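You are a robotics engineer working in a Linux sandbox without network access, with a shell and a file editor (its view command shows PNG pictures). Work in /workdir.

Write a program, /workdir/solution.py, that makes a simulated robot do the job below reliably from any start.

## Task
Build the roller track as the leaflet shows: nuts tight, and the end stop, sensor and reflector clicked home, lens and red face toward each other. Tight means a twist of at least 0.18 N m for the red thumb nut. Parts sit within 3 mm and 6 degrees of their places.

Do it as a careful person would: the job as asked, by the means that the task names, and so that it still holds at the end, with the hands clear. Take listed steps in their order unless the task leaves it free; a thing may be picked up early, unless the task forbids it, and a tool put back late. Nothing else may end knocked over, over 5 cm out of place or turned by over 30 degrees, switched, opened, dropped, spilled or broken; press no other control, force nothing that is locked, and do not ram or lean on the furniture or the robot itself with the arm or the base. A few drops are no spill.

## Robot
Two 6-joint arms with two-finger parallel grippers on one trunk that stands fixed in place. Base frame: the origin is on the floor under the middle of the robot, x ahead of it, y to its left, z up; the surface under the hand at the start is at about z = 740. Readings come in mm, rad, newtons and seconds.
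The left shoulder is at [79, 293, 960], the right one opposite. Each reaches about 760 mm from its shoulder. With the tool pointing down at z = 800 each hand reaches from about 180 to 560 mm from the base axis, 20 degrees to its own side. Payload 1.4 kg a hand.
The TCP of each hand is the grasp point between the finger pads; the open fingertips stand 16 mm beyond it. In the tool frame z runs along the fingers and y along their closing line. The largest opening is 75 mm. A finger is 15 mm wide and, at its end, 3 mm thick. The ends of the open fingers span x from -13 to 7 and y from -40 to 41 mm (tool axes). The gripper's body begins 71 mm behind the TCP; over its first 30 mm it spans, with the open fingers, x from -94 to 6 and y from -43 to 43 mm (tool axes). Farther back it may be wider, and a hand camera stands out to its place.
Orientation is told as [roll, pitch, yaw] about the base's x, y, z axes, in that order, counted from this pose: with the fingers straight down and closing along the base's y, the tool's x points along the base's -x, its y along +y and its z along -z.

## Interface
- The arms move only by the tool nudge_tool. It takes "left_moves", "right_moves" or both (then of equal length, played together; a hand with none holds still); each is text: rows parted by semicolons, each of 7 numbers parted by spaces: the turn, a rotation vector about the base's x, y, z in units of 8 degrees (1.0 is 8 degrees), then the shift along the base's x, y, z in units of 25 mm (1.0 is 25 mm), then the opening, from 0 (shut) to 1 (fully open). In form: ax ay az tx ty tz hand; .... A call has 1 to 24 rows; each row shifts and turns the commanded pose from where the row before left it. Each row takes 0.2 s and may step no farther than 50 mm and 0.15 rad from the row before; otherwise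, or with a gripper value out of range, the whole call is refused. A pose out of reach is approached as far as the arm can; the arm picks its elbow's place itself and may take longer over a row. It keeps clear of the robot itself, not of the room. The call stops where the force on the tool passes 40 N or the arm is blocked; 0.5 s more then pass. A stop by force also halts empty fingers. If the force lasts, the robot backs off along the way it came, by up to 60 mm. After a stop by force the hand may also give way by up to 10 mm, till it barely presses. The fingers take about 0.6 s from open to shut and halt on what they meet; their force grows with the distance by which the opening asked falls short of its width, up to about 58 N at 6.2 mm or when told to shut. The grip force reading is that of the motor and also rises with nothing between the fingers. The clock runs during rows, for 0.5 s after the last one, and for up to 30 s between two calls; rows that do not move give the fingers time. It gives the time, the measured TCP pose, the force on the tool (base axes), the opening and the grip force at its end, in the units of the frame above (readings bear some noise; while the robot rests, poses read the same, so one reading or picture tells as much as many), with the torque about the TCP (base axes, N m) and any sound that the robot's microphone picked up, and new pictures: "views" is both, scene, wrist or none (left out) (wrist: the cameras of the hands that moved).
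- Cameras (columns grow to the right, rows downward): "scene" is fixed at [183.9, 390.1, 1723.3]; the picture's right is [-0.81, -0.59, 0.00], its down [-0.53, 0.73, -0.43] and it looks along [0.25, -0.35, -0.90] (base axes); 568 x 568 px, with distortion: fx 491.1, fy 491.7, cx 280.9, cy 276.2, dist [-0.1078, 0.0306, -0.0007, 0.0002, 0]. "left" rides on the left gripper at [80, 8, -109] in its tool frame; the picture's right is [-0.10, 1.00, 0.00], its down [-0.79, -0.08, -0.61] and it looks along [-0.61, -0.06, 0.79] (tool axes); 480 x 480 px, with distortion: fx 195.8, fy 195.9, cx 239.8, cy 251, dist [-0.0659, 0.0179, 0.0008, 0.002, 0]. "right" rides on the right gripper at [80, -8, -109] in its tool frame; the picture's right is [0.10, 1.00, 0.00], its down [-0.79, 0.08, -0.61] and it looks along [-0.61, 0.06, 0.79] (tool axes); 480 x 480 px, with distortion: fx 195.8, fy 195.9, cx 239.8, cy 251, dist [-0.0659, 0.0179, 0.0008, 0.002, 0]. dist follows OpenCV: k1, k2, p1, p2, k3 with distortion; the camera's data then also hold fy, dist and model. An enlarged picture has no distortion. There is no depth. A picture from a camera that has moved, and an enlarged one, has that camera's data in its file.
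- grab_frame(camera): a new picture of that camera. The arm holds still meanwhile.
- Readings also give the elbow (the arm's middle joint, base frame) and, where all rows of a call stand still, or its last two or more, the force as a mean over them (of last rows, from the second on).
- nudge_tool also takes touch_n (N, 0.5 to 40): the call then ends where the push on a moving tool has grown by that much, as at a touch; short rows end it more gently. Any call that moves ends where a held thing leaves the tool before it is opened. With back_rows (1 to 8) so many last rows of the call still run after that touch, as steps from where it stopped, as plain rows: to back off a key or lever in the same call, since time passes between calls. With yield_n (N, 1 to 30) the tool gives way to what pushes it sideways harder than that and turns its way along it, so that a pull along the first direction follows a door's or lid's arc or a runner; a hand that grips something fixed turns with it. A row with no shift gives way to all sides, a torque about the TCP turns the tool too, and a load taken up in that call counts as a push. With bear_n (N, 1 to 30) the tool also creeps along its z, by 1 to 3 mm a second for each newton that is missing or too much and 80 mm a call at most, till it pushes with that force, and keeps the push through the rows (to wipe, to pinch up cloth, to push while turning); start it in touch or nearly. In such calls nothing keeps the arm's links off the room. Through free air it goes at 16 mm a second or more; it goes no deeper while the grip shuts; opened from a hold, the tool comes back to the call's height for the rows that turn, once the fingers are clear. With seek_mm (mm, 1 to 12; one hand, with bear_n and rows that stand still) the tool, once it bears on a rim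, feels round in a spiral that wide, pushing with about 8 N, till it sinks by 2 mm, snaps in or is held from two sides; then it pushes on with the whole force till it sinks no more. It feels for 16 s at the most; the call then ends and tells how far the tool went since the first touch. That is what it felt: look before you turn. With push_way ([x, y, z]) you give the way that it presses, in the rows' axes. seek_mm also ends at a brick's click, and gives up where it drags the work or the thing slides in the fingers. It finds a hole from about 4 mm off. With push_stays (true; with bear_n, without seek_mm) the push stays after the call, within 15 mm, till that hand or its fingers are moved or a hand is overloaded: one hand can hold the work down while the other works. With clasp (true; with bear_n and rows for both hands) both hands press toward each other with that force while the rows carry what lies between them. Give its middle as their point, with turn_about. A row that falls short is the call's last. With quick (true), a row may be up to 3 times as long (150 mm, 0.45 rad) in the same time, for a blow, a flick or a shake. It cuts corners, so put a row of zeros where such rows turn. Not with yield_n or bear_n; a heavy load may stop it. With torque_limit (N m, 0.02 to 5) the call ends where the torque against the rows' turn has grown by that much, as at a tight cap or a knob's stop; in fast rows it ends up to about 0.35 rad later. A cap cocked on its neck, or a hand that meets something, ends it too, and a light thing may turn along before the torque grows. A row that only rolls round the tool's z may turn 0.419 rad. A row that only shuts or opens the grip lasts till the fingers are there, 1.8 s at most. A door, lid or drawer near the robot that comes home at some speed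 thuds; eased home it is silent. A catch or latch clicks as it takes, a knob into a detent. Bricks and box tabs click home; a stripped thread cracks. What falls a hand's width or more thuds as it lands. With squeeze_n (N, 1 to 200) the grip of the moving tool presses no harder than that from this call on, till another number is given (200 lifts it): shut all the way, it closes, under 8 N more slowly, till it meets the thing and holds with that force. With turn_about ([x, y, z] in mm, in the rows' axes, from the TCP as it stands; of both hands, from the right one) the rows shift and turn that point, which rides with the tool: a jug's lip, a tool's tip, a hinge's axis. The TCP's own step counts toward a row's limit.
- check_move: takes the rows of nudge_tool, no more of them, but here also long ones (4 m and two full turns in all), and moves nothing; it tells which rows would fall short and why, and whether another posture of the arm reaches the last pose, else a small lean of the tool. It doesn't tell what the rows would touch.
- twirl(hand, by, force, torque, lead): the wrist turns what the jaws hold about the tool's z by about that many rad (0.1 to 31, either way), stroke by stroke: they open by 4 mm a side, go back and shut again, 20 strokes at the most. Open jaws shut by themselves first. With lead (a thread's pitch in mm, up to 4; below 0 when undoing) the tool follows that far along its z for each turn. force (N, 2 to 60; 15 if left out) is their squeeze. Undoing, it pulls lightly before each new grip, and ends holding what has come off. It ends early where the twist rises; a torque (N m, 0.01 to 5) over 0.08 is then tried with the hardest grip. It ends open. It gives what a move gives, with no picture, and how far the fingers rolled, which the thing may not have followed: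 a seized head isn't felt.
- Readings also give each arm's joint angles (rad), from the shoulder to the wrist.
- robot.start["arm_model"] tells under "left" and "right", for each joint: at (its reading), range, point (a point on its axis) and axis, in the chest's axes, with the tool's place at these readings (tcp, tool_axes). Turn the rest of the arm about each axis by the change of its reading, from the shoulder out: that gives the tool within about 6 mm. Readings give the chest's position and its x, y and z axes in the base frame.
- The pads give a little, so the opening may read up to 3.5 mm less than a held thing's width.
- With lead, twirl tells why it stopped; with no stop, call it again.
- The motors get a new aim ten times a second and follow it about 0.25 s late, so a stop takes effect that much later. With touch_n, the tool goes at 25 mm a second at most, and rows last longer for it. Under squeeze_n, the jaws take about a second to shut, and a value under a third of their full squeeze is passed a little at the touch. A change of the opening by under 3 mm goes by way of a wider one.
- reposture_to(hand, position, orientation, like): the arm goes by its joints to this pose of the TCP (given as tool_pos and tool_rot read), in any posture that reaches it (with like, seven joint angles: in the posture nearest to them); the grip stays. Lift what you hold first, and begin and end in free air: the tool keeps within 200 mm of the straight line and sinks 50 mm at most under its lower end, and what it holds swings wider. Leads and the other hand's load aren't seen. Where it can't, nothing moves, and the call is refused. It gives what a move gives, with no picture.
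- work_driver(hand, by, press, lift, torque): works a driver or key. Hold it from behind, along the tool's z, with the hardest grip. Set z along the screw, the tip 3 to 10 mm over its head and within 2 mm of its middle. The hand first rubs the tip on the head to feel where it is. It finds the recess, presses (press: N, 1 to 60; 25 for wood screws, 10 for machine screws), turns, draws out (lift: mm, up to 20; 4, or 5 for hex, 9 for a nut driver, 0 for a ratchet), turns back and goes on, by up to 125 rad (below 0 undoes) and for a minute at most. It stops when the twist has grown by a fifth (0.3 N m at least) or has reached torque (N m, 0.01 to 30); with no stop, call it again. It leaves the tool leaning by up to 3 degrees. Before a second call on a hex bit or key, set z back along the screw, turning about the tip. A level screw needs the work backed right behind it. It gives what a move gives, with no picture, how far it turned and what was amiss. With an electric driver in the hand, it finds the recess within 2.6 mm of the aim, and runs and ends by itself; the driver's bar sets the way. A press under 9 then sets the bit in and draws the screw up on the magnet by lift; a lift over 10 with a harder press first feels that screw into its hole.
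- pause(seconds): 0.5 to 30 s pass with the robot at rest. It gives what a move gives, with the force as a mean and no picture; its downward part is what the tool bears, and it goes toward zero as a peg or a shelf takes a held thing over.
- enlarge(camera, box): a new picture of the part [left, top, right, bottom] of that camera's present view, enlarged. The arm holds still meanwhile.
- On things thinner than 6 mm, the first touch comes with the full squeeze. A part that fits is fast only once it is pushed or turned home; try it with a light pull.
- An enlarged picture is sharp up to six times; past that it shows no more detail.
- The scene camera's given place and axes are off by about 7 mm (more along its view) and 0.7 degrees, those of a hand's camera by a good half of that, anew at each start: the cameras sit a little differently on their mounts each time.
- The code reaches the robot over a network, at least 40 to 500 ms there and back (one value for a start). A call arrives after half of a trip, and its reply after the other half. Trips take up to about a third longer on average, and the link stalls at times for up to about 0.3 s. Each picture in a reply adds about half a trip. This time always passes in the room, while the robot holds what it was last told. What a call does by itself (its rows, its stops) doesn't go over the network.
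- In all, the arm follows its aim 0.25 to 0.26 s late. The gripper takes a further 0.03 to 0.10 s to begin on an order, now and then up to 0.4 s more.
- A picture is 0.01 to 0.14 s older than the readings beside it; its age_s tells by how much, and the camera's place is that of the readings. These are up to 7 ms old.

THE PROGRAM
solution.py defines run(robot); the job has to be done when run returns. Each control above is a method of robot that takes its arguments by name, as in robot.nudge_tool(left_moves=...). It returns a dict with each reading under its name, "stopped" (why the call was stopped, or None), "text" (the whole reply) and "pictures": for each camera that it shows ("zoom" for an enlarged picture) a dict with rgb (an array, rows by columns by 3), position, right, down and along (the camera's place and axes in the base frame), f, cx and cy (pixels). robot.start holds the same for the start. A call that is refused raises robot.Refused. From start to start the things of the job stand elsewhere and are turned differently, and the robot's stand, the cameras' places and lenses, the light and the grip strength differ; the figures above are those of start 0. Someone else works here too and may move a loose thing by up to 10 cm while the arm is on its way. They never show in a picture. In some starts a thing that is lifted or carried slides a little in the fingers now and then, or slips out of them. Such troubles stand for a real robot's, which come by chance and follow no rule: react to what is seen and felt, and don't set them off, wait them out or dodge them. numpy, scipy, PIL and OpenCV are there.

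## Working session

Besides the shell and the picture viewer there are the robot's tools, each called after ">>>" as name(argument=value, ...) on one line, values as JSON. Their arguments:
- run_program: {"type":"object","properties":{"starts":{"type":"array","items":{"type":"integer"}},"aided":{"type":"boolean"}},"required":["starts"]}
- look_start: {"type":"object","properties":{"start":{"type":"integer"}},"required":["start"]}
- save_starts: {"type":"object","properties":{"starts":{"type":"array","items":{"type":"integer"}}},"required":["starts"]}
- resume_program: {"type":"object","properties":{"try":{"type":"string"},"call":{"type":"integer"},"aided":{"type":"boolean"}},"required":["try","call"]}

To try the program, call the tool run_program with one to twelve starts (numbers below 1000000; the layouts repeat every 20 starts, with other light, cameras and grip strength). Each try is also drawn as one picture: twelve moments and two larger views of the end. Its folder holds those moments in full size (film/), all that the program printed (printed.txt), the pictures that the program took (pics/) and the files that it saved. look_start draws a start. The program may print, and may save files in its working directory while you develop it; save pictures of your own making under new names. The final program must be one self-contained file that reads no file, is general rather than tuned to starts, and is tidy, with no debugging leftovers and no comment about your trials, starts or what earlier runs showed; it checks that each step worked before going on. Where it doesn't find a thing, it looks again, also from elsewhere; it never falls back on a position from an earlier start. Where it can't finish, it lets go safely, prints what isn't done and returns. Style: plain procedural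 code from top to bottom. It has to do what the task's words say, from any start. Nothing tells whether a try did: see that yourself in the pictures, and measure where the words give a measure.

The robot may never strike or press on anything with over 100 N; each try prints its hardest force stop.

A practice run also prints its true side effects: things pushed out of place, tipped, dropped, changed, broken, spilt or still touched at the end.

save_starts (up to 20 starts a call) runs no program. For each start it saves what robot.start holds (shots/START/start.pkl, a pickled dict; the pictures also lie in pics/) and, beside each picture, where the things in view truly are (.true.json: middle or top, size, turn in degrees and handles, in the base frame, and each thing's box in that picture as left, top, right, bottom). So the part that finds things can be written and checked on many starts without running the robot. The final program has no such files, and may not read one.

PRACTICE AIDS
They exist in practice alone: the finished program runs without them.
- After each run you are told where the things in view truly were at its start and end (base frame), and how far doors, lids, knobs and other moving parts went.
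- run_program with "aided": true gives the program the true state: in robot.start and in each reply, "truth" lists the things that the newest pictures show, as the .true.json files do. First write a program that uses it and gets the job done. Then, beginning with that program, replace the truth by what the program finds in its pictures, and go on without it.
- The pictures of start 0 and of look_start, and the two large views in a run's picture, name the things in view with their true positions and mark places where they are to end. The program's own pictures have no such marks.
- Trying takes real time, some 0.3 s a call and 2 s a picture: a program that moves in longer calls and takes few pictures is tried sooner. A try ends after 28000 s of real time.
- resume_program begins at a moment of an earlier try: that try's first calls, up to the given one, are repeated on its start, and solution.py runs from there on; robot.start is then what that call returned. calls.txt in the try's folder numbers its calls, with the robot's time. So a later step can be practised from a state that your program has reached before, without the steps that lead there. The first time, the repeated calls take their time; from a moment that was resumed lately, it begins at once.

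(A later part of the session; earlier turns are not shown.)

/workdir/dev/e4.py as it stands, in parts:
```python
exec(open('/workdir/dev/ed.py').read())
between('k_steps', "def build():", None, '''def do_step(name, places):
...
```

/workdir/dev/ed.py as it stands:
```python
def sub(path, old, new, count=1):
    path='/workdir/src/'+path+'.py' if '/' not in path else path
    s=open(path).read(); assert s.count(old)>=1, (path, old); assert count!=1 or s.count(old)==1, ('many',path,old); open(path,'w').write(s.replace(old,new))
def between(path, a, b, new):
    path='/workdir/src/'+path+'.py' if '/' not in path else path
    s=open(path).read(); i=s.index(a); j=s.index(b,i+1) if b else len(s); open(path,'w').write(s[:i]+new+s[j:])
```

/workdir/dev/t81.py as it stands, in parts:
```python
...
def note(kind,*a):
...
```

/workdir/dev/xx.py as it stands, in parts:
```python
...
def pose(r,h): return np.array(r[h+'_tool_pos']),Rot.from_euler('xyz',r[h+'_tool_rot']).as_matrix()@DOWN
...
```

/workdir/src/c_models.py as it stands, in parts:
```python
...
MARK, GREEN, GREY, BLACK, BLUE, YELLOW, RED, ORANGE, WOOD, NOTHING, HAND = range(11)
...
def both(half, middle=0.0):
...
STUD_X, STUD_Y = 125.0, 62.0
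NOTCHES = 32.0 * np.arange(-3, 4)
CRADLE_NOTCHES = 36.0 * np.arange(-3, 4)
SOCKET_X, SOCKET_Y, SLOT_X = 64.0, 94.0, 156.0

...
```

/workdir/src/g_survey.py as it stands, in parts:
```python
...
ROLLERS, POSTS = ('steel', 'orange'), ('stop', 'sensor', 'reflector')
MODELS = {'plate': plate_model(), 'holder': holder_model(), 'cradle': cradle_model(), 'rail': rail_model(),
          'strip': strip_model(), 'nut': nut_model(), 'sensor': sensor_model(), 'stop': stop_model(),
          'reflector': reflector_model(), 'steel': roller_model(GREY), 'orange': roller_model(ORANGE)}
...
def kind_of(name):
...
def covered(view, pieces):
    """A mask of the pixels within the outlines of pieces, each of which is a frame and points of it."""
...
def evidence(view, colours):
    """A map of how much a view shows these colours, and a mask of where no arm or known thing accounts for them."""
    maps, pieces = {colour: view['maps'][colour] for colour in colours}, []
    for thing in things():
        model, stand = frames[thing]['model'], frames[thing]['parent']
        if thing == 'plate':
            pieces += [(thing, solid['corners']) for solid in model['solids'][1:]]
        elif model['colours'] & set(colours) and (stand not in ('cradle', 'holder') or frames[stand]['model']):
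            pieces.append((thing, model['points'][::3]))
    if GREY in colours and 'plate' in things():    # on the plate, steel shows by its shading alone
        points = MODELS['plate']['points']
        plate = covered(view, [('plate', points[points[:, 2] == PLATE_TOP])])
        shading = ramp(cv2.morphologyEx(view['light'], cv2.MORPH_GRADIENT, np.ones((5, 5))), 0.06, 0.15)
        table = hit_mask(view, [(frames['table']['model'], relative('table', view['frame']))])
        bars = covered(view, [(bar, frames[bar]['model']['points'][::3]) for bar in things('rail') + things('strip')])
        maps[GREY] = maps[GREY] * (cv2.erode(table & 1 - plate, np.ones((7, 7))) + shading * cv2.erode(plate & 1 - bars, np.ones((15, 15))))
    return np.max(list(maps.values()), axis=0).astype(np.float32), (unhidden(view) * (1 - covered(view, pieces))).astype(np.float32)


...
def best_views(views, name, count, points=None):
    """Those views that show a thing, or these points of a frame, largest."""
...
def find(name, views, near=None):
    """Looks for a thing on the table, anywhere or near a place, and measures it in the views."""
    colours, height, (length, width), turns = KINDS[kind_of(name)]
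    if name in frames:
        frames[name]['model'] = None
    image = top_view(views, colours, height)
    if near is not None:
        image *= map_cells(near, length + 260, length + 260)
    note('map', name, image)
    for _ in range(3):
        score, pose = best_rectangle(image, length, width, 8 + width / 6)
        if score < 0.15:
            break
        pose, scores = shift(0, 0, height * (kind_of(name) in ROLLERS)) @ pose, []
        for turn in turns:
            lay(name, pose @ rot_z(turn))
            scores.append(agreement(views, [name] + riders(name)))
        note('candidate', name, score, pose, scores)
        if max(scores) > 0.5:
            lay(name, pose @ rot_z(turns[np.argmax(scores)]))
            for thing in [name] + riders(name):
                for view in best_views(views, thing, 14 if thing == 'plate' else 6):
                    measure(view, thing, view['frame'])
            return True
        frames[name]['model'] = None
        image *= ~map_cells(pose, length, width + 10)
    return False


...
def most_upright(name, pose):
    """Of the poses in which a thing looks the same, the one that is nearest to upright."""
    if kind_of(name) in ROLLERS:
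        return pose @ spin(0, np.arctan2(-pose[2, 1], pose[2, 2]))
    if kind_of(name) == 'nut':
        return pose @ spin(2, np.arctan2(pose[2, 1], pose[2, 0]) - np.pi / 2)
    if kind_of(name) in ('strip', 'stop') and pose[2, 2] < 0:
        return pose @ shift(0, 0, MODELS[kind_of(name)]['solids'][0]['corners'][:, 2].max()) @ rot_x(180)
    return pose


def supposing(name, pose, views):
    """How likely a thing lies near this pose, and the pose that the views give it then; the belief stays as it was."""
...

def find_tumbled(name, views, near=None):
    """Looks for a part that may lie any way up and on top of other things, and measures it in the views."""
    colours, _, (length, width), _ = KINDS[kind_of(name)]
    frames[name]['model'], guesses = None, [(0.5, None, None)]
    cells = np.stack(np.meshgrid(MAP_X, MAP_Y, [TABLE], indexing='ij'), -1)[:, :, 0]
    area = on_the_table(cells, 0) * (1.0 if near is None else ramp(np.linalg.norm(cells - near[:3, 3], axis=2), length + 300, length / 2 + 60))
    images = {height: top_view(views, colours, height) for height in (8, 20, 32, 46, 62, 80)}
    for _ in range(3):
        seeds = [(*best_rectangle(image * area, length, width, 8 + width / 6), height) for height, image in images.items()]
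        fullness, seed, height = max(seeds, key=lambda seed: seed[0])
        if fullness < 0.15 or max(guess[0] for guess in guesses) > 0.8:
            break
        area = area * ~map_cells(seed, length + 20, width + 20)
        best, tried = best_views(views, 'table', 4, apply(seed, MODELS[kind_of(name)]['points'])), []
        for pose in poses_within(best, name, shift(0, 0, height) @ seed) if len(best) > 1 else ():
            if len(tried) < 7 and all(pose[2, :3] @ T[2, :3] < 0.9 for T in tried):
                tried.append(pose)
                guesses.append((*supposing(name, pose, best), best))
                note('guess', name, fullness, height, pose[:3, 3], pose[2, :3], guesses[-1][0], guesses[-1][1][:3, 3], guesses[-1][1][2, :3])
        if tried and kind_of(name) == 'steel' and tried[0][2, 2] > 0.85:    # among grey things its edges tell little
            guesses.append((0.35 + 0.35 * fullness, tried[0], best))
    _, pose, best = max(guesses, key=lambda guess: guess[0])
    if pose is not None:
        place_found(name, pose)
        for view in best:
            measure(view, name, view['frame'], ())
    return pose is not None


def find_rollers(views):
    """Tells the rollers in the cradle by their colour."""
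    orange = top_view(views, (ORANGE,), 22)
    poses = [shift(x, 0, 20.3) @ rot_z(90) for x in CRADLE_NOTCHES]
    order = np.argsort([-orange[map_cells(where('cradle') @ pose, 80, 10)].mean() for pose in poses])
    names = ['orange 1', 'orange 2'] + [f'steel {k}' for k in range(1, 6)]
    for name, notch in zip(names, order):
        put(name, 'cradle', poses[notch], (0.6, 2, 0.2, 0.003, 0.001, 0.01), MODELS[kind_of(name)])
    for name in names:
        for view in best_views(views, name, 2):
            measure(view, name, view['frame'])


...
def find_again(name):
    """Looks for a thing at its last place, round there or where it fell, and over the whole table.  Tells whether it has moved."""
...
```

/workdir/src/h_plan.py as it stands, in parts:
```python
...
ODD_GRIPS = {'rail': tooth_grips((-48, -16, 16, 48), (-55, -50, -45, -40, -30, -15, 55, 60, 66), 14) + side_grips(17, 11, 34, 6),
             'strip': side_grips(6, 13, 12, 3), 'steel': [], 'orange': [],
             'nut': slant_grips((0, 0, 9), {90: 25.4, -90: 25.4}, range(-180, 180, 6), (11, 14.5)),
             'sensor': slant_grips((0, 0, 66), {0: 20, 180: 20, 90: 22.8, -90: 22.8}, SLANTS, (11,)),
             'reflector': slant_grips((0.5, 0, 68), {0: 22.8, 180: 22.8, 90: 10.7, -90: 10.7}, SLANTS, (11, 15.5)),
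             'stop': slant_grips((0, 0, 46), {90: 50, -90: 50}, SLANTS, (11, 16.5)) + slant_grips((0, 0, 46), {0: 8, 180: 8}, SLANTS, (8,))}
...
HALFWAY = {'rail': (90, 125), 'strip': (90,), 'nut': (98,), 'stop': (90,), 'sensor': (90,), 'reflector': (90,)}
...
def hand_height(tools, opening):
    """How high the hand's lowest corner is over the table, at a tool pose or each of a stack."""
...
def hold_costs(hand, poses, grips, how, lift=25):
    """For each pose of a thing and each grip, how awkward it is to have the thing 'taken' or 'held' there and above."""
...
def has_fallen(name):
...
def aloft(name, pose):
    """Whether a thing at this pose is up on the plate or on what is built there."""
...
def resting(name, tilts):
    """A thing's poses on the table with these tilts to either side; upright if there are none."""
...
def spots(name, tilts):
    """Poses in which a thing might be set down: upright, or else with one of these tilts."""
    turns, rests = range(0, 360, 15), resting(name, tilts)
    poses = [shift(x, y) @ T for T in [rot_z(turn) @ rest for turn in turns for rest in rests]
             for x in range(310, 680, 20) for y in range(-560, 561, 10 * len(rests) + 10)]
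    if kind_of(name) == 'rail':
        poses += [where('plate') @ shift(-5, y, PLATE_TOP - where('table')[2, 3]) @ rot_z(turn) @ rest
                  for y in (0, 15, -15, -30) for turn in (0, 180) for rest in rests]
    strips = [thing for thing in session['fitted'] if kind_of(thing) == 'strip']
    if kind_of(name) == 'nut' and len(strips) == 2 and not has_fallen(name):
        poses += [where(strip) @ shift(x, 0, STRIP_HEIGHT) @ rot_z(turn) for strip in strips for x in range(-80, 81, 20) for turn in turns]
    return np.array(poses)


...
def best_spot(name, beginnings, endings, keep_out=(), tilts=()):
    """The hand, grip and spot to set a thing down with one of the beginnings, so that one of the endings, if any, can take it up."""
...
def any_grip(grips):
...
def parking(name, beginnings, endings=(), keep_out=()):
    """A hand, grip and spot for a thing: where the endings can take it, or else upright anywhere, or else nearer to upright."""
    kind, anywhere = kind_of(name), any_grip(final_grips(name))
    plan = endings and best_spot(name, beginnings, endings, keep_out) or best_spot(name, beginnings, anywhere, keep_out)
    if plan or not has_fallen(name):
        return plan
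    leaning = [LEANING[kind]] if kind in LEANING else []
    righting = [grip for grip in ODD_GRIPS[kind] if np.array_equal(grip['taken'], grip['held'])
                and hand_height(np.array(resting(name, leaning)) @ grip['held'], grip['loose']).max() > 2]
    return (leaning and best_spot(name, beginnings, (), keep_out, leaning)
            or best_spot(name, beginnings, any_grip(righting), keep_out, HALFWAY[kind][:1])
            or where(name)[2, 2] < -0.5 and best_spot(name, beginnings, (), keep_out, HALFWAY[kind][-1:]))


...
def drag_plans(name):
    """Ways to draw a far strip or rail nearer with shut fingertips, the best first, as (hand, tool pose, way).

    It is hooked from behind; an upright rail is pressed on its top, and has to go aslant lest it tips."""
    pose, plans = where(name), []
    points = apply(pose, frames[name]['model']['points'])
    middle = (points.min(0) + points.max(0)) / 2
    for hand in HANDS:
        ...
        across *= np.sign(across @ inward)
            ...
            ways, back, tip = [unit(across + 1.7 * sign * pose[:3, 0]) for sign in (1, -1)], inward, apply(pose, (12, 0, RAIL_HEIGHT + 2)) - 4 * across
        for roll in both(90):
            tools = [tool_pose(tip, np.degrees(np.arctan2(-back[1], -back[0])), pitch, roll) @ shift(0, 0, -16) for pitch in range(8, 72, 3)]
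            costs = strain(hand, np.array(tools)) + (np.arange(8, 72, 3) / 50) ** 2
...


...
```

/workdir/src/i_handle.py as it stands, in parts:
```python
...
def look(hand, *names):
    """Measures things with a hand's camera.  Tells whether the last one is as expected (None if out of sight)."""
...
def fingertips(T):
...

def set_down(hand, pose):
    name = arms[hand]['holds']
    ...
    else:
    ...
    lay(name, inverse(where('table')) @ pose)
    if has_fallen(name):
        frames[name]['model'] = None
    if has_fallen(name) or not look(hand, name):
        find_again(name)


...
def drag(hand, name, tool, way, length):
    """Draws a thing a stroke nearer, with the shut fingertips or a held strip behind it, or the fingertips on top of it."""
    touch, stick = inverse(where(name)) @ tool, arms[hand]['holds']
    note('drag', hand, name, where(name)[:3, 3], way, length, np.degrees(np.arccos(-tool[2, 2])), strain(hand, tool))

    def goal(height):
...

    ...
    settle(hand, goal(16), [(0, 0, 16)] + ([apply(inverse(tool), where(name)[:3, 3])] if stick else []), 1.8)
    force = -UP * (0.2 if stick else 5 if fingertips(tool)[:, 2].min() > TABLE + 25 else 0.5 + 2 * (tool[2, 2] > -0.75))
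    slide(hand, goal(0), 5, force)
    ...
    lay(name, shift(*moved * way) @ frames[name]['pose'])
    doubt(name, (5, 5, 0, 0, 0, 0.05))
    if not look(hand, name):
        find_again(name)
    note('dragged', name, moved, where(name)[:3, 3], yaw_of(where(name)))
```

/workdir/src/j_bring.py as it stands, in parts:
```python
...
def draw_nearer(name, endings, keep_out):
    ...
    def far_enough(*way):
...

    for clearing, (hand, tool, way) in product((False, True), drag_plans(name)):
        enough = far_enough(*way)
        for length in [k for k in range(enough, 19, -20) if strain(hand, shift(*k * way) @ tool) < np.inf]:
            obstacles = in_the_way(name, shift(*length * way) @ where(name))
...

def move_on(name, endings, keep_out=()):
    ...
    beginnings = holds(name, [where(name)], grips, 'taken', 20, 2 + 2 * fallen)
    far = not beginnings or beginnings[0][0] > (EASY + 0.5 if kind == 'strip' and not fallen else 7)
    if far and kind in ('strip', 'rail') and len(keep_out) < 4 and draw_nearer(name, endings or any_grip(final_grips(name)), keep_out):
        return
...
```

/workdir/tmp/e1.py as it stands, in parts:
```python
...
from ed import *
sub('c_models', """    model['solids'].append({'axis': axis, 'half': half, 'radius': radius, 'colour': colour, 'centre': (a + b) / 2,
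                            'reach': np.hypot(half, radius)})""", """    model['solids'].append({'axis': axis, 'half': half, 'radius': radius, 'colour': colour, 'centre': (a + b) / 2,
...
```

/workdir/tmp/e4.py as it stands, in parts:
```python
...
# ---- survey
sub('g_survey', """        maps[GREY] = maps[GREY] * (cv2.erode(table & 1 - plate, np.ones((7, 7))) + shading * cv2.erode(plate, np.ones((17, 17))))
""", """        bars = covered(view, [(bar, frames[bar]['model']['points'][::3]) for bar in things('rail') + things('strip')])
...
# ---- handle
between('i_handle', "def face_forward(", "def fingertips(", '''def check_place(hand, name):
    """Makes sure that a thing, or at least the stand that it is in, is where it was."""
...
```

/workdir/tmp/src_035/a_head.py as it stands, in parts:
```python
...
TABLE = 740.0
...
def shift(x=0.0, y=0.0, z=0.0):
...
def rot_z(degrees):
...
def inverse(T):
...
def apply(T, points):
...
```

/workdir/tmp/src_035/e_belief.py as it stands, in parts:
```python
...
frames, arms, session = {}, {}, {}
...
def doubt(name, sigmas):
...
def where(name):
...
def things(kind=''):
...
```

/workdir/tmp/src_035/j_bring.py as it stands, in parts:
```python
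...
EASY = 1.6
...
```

```bash
cd /workdir; cat > /tmp/e6.py <<'E'
exec(open('/workdir/dev/ed.py').read())
# leaflet mask
sub('g_survey', '''        maps[GREY] = maps[GREY] * (cv2.erode(table & 1 - plate, np.ones((7, 7))) + shading''', '''        bare = table & 1 - plate
        wood = covered(view, [('cradle', MODELS['cradle']['points'][::3])] * ('cradle' in things()))
        paper = cv2.morphologyEx(bare & 1 - wood & (view['maps'][GREEN] < 0.5), cv2.MORPH_OPEN, np.ones((25, 25)))
        maps[GREY] = maps[GREY] * (cv2.erode(bare & 1 - paper, np.ones((7, 7))) + shading''')
# notches
sub('g_survey', '''def find_tumbled(name, views, near=None):''', '''def free_notches(name, stand):
    """The poses of a roller in those notches of the cradle, or of the rails on the plate, that hold no other one."""
    xs, height = (CRADLE_NOTCHES, CRADLE_HEIGHT) if stand == 'cradle' else (NOTCHES, ROLLER_HEIGHT)
    taken = np.array([where(thing)[:3, 3] for thing in things() if kind_of(thing) in ROLLERS and thing != name])
    poses = [where(stand) @ shift(x, 0, height) @ rot_z(90) for x in xs]
    return [pose for pose in poses if np.linalg.norm(taken - pose[:3, 3], axis=1).min() > 15]


def find_tumbled(name, views, near=None):''')
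sub('g_survey', '''    for _ in range(3):
        seeds = [''', '''    for pose in free_notches(name, 'cradle') + free_notches(name, 'plate') if kind_of(name) in ROLLERS else ():
        best = best_views(views, 'table', 4, apply(inverse(where('table')) @ pose, MODELS[kind_of(name)]['points']))
        guesses.append((*supposing(name, inverse(where('table')) @ pose, best), best))
        note('notch', name, pose[:3, 3], guesses[-1][0], len(best))
    for _ in range(3):
        seeds = [''')
sub('g_survey', "shift(x, 0, 20.3)", "shift(x, 0, CRADLE_HEIGHT)")
sub('k_steps', "39.5", "ROLLER_HEIGHT", 2)
sub('c_models', '''NOTCHES = 32.0 * np.arange(-3, 4)
CRADLE_NOTCHES = 36.0 * np.arange(-3, 4)
''', '''NOTCHES, ROLLER_HEIGHT = 32.0 * np.arange(-3, 4), 39.5
CRADLE_NOTCHES, CRADLE_HEIGHT = 36.0 * np.arange(-3, 4), 20.3
''')
sub('h_plan', '''    turns, rests = range(0, 360, 15), resting(name, tilts)
''', '''    if kind_of(name) in ROLLERS:
        return np.array([pose @ rot_z(turn) for pose in free_notches(name, 'cradle') for turn in (0, 180)])
    turns, rests = range(0, 360, 15), resting(name, tilts)
''')
# righting only with grips that can do it somewhere
sub('h_plan', '''    righting = [grip for grip in ODD_GRIPS[kind] if np.array_equal(grip['taken'], grip['held'])
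                and hand_height(np.array(resting(name, leaning)) @ grip['held'], grip['loose']).max() > 2]
    return (leaning and best_spot(name, beginnings, (), keep_out, leaning)
            or best_spot(name, beginnings, any_grip(righting), keep_out, HALFWAY[kind][:1])''', '''    samples = spots(name, leaning)[::7]
    righting = [(0, hand, grip) for _, hand, grip in any_grip(ODD_GRIPS[kind]) if np.array_equal(grip['taken'], grip['held'])
                and np.mean(hold_costs(hand, samples, [grip], 'held') < np.inf) > 0.005]
    return (leaning and best_spot(name, beginnings, (), keep_out, leaning)
            or best_spot(name, beginnings, righting, keep_out, HALFWAY[kind][:1])''')
# tipping
sub('h_plan', '''    It is hooked from behind; an upright rail is pressed on its top, and has to go aslant lest it tips."""''', '''    It is hooked from behind; an upright rail is pressed on its top, and has to go aslant lest it tips.
    A strip on its side is pressed on its top so that it does tip."""''')
sub('h_plan', '''        for roll in both(90):
            tools''', '''        if kind_of(name) == 'strip' and has_fallen(name):
            tip = np.r_[middle[:2], points[:, 2].max() + 2]
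        for roll in both(90):
            tools''')
sub('i_handle', "5 if fingertips(tool)[:, 2].min() > TABLE + 25 else", "5 if on_top else")
sub('i_handle', '''    touch, stick = inverse(where(name)) @ tool, arms[hand]['holds']
''', '''    touch, stick = inverse(where(name)) @ tool, arms[hand]['holds']
    on_top = fingertips(tool)[:, 2].min() > apply(where(name), frames[name]['model']['points'])[:, 2].max()
''')
sub('i_handle', '''    doubt(name, (5, 5, 0, 0, 0, 0.05))
    if not look(hand, name):
        find_again(name)
''', '''    doubt(name, (5, 5, 0, 0, 0, 0.05))
    check_lying(hand, name)
''')
sub('i_handle', '''    if has_fallen(name):
        frames[name]['model'] = None
    if has_fallen(name) or not look(hand, name):
        find_again(name)
''', '''    check_lying(hand, name)
''')
sub('i_handle', '''def set_down(hand, pose):''', '''def check_lying(hand, name):
    """Measures a thing that the hand has just left; one that was not upright may now lie any way."""
    if has_fallen(name):
        frames[name]['model'] = None
    if has_fallen(name) or not look(hand, name):
        find_again(name)


def set_down(hand, pose):''')
sub('j_bring', '''        enough = far_enough(*way)
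''', '''        enough = 20 if kind_of(name) == 'strip' and has_fallen(name) else far_enough(*way)
''')
sub('j_bring', '''    far = not beginnings or beginnings[0][0] > (EASY + 0.5 if kind == 'strip' and not fallen else 7)
''', '''    far = not beginnings or beginnings[0][0] > (EASY + 0.5 if kind == 'strip' else 7)
    far = far or kind == 'strip' and fallen and not aloft(name, where(name))
''')
E
python /tmp/e6.py; cat dev/t81.py | head -40; cat dev/t86.py; ls runs/035_start64/ck runs/035_start68/ck | sort -n | tr '\n' ' '
```

```text
# bench of the tumbled finder on run 034: t81.py OUT starts... (env K = kinds)
exec(open('/workdir/dev/t80.py').read().split("if __name__")[0])
import re
V=os.environ.get('V'); kinds=os.environ.get('K','').split()
def note(kind,*a):
    if V and kind=='guess': print('    ',*[np.round(x,2) if not isinstance(x,str) else x for x in a[1:]])
ims=[]
for s in sys.argv[2:]:
    run=f'034_start{s}'; known={}; cache=f'/workdir/tmp/known_{s}.pkl'
    old=pickle.load(open(cache,'rb')) if os.path.exists(cache) else {}
    for l in open(f'/workdir/runs/{run}/log.txt'):
        g=re.search(r'CHECKPOINT dropped (\w+( \d)?) resume at (\d+)',l)
        if not g: continue
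        name,n=g[1],int(g[3])
        if kinds and kind_of(name) not in kinds:
            if name in old: known[name]=old[name]
            continue
        views=drop_views(run,n); last=where(name)
        for k,p in known.items(): put(k,'table',p,TUMBLED,MODELS[kind_of(k)])
        t=time.time(); ok=find_tumbled(name,views,last); t=time.time()-t
        T=relative(name,'table'); sc=agreement(views,[name]) if ok else 0
        print(s,name,n,ok,'%.2f'%sc,'at',T[:3,3].round(0),'up',T[2,:3].round(2),'moved %.0f'%np.linalg.norm((where(name)-last)[:2,3]),'%.1fs'%t,flush=True)
        if ok: known[name]=T
        v=views[0]; Tc=relative(name,v['frame']) if ok else inverse(where(v['frame']))@shift(*last[:2,3],750)
        im=draw(v,[(MODELS[kind_of(name)],Tc,[],(255,0,255))] if ok else [],4)
        px=project(v,apply(Tc,MODELS[kind_of(name)]['points']))*4; c=(px.min(0)+px.max(0))/2; h=max(np.ptp(px,axis=0).max()/2+40,110 if ok else 400)
        im=cv2.resize(cv2.getRectSubPix(im,(int(2*h),int(2*h)),tuple(map(float,c))),(300,300),interpolation=cv2.INTER_AREA)
        cv2.putText(im,f'{s} {name} {sc:.2f} z{T[2,3]:.0f} u{T[2,2]:.2f}',(4,16),0,0.5,(0,0,255),2); ims.append(im)
    pickle.dump({**old,**known},open(cache,'wb'))
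tile(ims,6,sys.argv[1])
import sys
NS=list(map(int,sys.argv[1].split(','))); KS=sys.argv[2].split(','); __name__='x'
exec(open('/workdir/dev/t44.py').read()); exec(open('/workdir/dev/top.py').read())
POST={'rail':[rot_x(90),rot_x(-90),rot_x(180)],'strip':[rot_x(90)],'nut':[rot_x(180),rot_x(90),rot_x(42)],'stop':[rot_x(90),rot_x(-90),rot_y(90)],
      'sensor':[rot_x(95),rot_y(-97),rot_y(100)],'reflector':[rot_y(90),rot_y(-90),rot_x(97)],'steel':[np.eye(4)]*2,'orange':[np.eye(4)]}
ORDER=[k for k,p in leaflet()]
def stage(N,kind):
    # everything before this kind fitted by decree
    load(N); bring_plate()
    for k,places in leaflet():
        if k==kind: return places
        name=next_part(k,places[0]); frames[name].update(parent='plate',pose=places[0]); session['fitted'][name]=places[0]
for N in NS:
  for kind,tilts in POST.items():
    if kind not in KS: continue
    places=stage(N,kind); name=next_part(kind,places[0]); snapf=pickle.dumps(({k:(f['parent'],f['pose']) for k,f in frames.items()},session['fitted']))
    for i,tilt in enumerate(tilts):
        rng=np.random.default_rng([N,i]); fr,ft=pickle.loads(snapf); session['fitted']=ft
        for k,(p,T) in fr.items(): frames[k].update(parent=p,pose=T)
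        o=where(name); bar=kind in('rail','strip')
        for _ in range(500):
            xy=o[:2,3]+rng.uniform(0,0.7)**2*(where('plate')-o)[:2,3]+rng.normal(0,25,2)
            T=shift(*xy,where('table')[2,3]-lowest_of(name,tilt))@rot_z(yaw_of(o)+rng.normal(0,12) if bar else rng.uniform(0,360))@tilt
            if min(room(frames[name]['model'],T,[name]).values(),default=1e3)>6 and on_the_table(apply(T,frames[name]['model']['points']),0).all(): break
        setpose(name,T); MSG.clear(); t=time.time(); im=top()
        if next_part(kind,places[0])!=name:
            dry_fit(next_part(kind,places[0]),places); places2=[p for k,p in leaflet() if k==kind][1]; MSG.append('|||')
        else: places2=places
        dry_fit(name,places2); m=' '.join(MSG); print('L',N,name,'up',tilt[2,:3].round(1),xy.round(),m.replace(name+':',''),'%.0fs'%(time.time()-t),flush=True)
        if '!!!' in m: cv2.imwrite(f'tmp/fail_{N}_{kind}_{i}.png',im)
 runs/035_start64/ck: runs/035_start68/ck: 19.pkl 19.pkl 59.pkl 75.pkl 79.pkl 97.pkl 119.pkl 145.pkl 148.pkl 171.pkl 180.pkl 193.pkl 201.pkl 218.pkl 221.pkl 235.pkl 238.pkl 252.pkl 258.pkl 271.pkl 273.pkl 286.pkl 290.pkl 308.pkl 332.pkl 343.pkl 346.pkl 367.pkl 384.pkl 408.pkl 422.pkl 425.pkl 442.pkl 458.pkl 475.pkl 492.pkl 509.pkl 514.pkl 597.pkl 675.pkl 697.pkl 722.pkl 1414.pkl 1436.pkl 1455.pkl 1465.pkl 1536.pkl 1554.pkl 1581.pkl 1651.pkl 
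```

```bash
cd /workdir && ./mk.sh s4 && wc -l src/*.py && cat src/a_head.py src/b_kin.py
```

```text
undefined: []
unused: ['sigmas_of']
    82 src/a_head.py
    47 src/b_kin.py
   226 src/c_models.py
   266 src/d_vision.py
   289 src/e_belief.py
   305 src/f_motion.py
   390 src/g_survey.py
   362 src/h_plan.py
   238 src/i_handle.py
   169 src/j_bring.py
   261 src/k_steps.py
    19 src/l_run.py
    80 src/z_dev.py
  2734 total
"""Builds the roller track that the leaflet shows, with two soft arms and their hand cameras.

Lengths are in mm and poses are 4 x 4 matrices in the base frame.  Parts are measured by fitting
edge models to pictures; every fit also refines a model of the arms' errors.
"""
import re
from functools import lru_cache
from itertools import product

import cv2
import numpy as np
from scipy.linalg import eigh
from scipy.spatial import ConvexHull, distance_matrix
from scipy.spatial.transform import Rotation

TABLE = 740.0
HANDS = ('left', 'right')
SIDE = {'left': 1, 'right': -1}
UP = np.array([0.0, 0.0, 1.0])


# ---------------------------------------------------------------- geometry

def shift(x=0.0, y=0.0, z=0.0):
    T = np.eye(4)
    T[:3, 3] = x, y, z
    return T


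def spin(axis, angle):
    T = np.eye(4)
    j, k = (axis + 1) % 3, (axis + 2) % 3
    T[j, j] = T[k, k] = np.cos(angle)
    T[k, j] = np.sin(angle)
    T[j, k] = -T[k, j]
    return T


def rot_x(degrees):
    return spin(0, np.radians(degrees))


def rot_y(degrees):
    return spin(1, np.radians(degrees))


def rot_z(degrees):
    return spin(2, np.radians(degrees))


def inverse(T):
    out = np.eye(4)
    out[:3, :3] = T[:3, :3].T
    out[:3, 3] = -T[:3, :3].T @ T[:3, 3]
    return out


def apply(T, points):
    return np.asarray(points, float) @ T[:3, :3].T + T[:3, 3]


def nudged(T, d):
    """T shifted by d[:3] and turned about its own origin by d[3:], both in the outer axes."""
    out = np.eye(4)
    out[:3, :3] = cv2.Rodrigues(np.array(d[3:6], float))[0] @ T[:3, :3]
    out[:3, 3] = T[:3, 3] + d[:3]
    return out


def gap(A, B):
    """The d with nudged(B, d) == A."""
    return np.r_[A[:3, 3] - B[:3, 3], Rotation.from_matrix(A[:3, :3] @ B[:3, :3].T).as_rotvec()]


def unit(v):
    return v / np.maximum(np.linalg.norm(v, axis=-1, keepdims=True), 1e-9)


def yaw_of(T):
    return np.degrees(np.arctan2(T[1, 0], T[0, 0]))


# ---------------------------------------------------------------- arm kinematics

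JOINT_LOW = np.array([-2.583, -1.536, 0.26, -1.536, 0.035, -2.059])
JOINT_HIGH = np.array([3.019, 2.059, 3.054, 1.536, 3.107, 2.059])
TOOL_DOWN = rot_y(180)


def chain(hand, q):
    """The tool's pose, and a point on each joint's axis with that axis."""
    s = -SIDE[hand]
    links = ((shift(60, 300 * SIDE[hand], 960), 2, s, 0), (shift(20, 0, 0), 1, 1, 0), (shift(0, 0, 264), 1, 1, 0),
             (shift(-60, 0, 245), 1, 1, 0), (shift(0, 0, 74), 0, s, np.pi / 2), (np.eye(4), 2, s, 0))
    T, points, axes = np.eye(4), [], []
    for (link, axis, sign, zero), angle in zip(links, q):
        T = T @ link @ spin(axis, sign * (angle - zero))
        points.append(T[:3, 3])
        axes.append(sign * T[:3, axis])
    return T @ shift(44, 0, 166.3), np.array(points), np.array(axes)


def forward(hand, q):
    return chain(hand, q)[0]


def jacobian(hand, q):
    T, points, axes = chain(hand, q)
    return T, np.vstack([np.cross(axes, T[:3, 3] - points).T, axes.T])


def joints_for(hand, T):
    """Joint angles for a tool pose or a stack of them; the arm is stretched toward one out of reach."""
    s = -SIDE[hand]
    x, y, z, place = (T[..., :3, k] for k in range(4))
    wrist = place - 44 * x - 166.3 * z - (60, 300 * SIDE[hand], 960)
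    heading = np.arctan2(wrist[..., 1], wrist[..., 0])
    cos, sin = np.cos(heading), np.sin(heading)
    pitch = np.arctan2(cos * z[..., 0] + sin * z[..., 1], -z[..., 2])
    yaw = np.arcsin(np.clip(cos * z[..., 1] - sin * z[..., 0], -1, 1))
    unrolled = -np.stack([np.cos(pitch) * cos, np.cos(pitch) * sin, np.sin(pitch)], -1)
    roll = np.arctan2(-(unrolled * y).sum(-1), (unrolled * x).sum(-1))
    out, up = np.hypot(wrist[..., 0], wrist[..., 1]) - 20 - 74 * np.sin(pitch), wrist[..., 2] + 74 * np.cos(pitch)
    fore, bent = np.hypot(60, 245), np.arctan2(60, 245)
    elbow = np.arccos(np.clip((out ** 2 + up ** 2 - 264 ** 2 - fore ** 2) / (2 * 264 * fore), -1, 1))
    shoulder = np.arctan2(out, up) - np.arctan2(fore * np.sin(elbow), 264 + fore * np.cos(elbow))
    return np.stack([s * heading, shoulder, elbow + bent, np.pi - pitch - shoulder - elbow - bent, np.pi / 2 - s * yaw, s * roll], -1)
```

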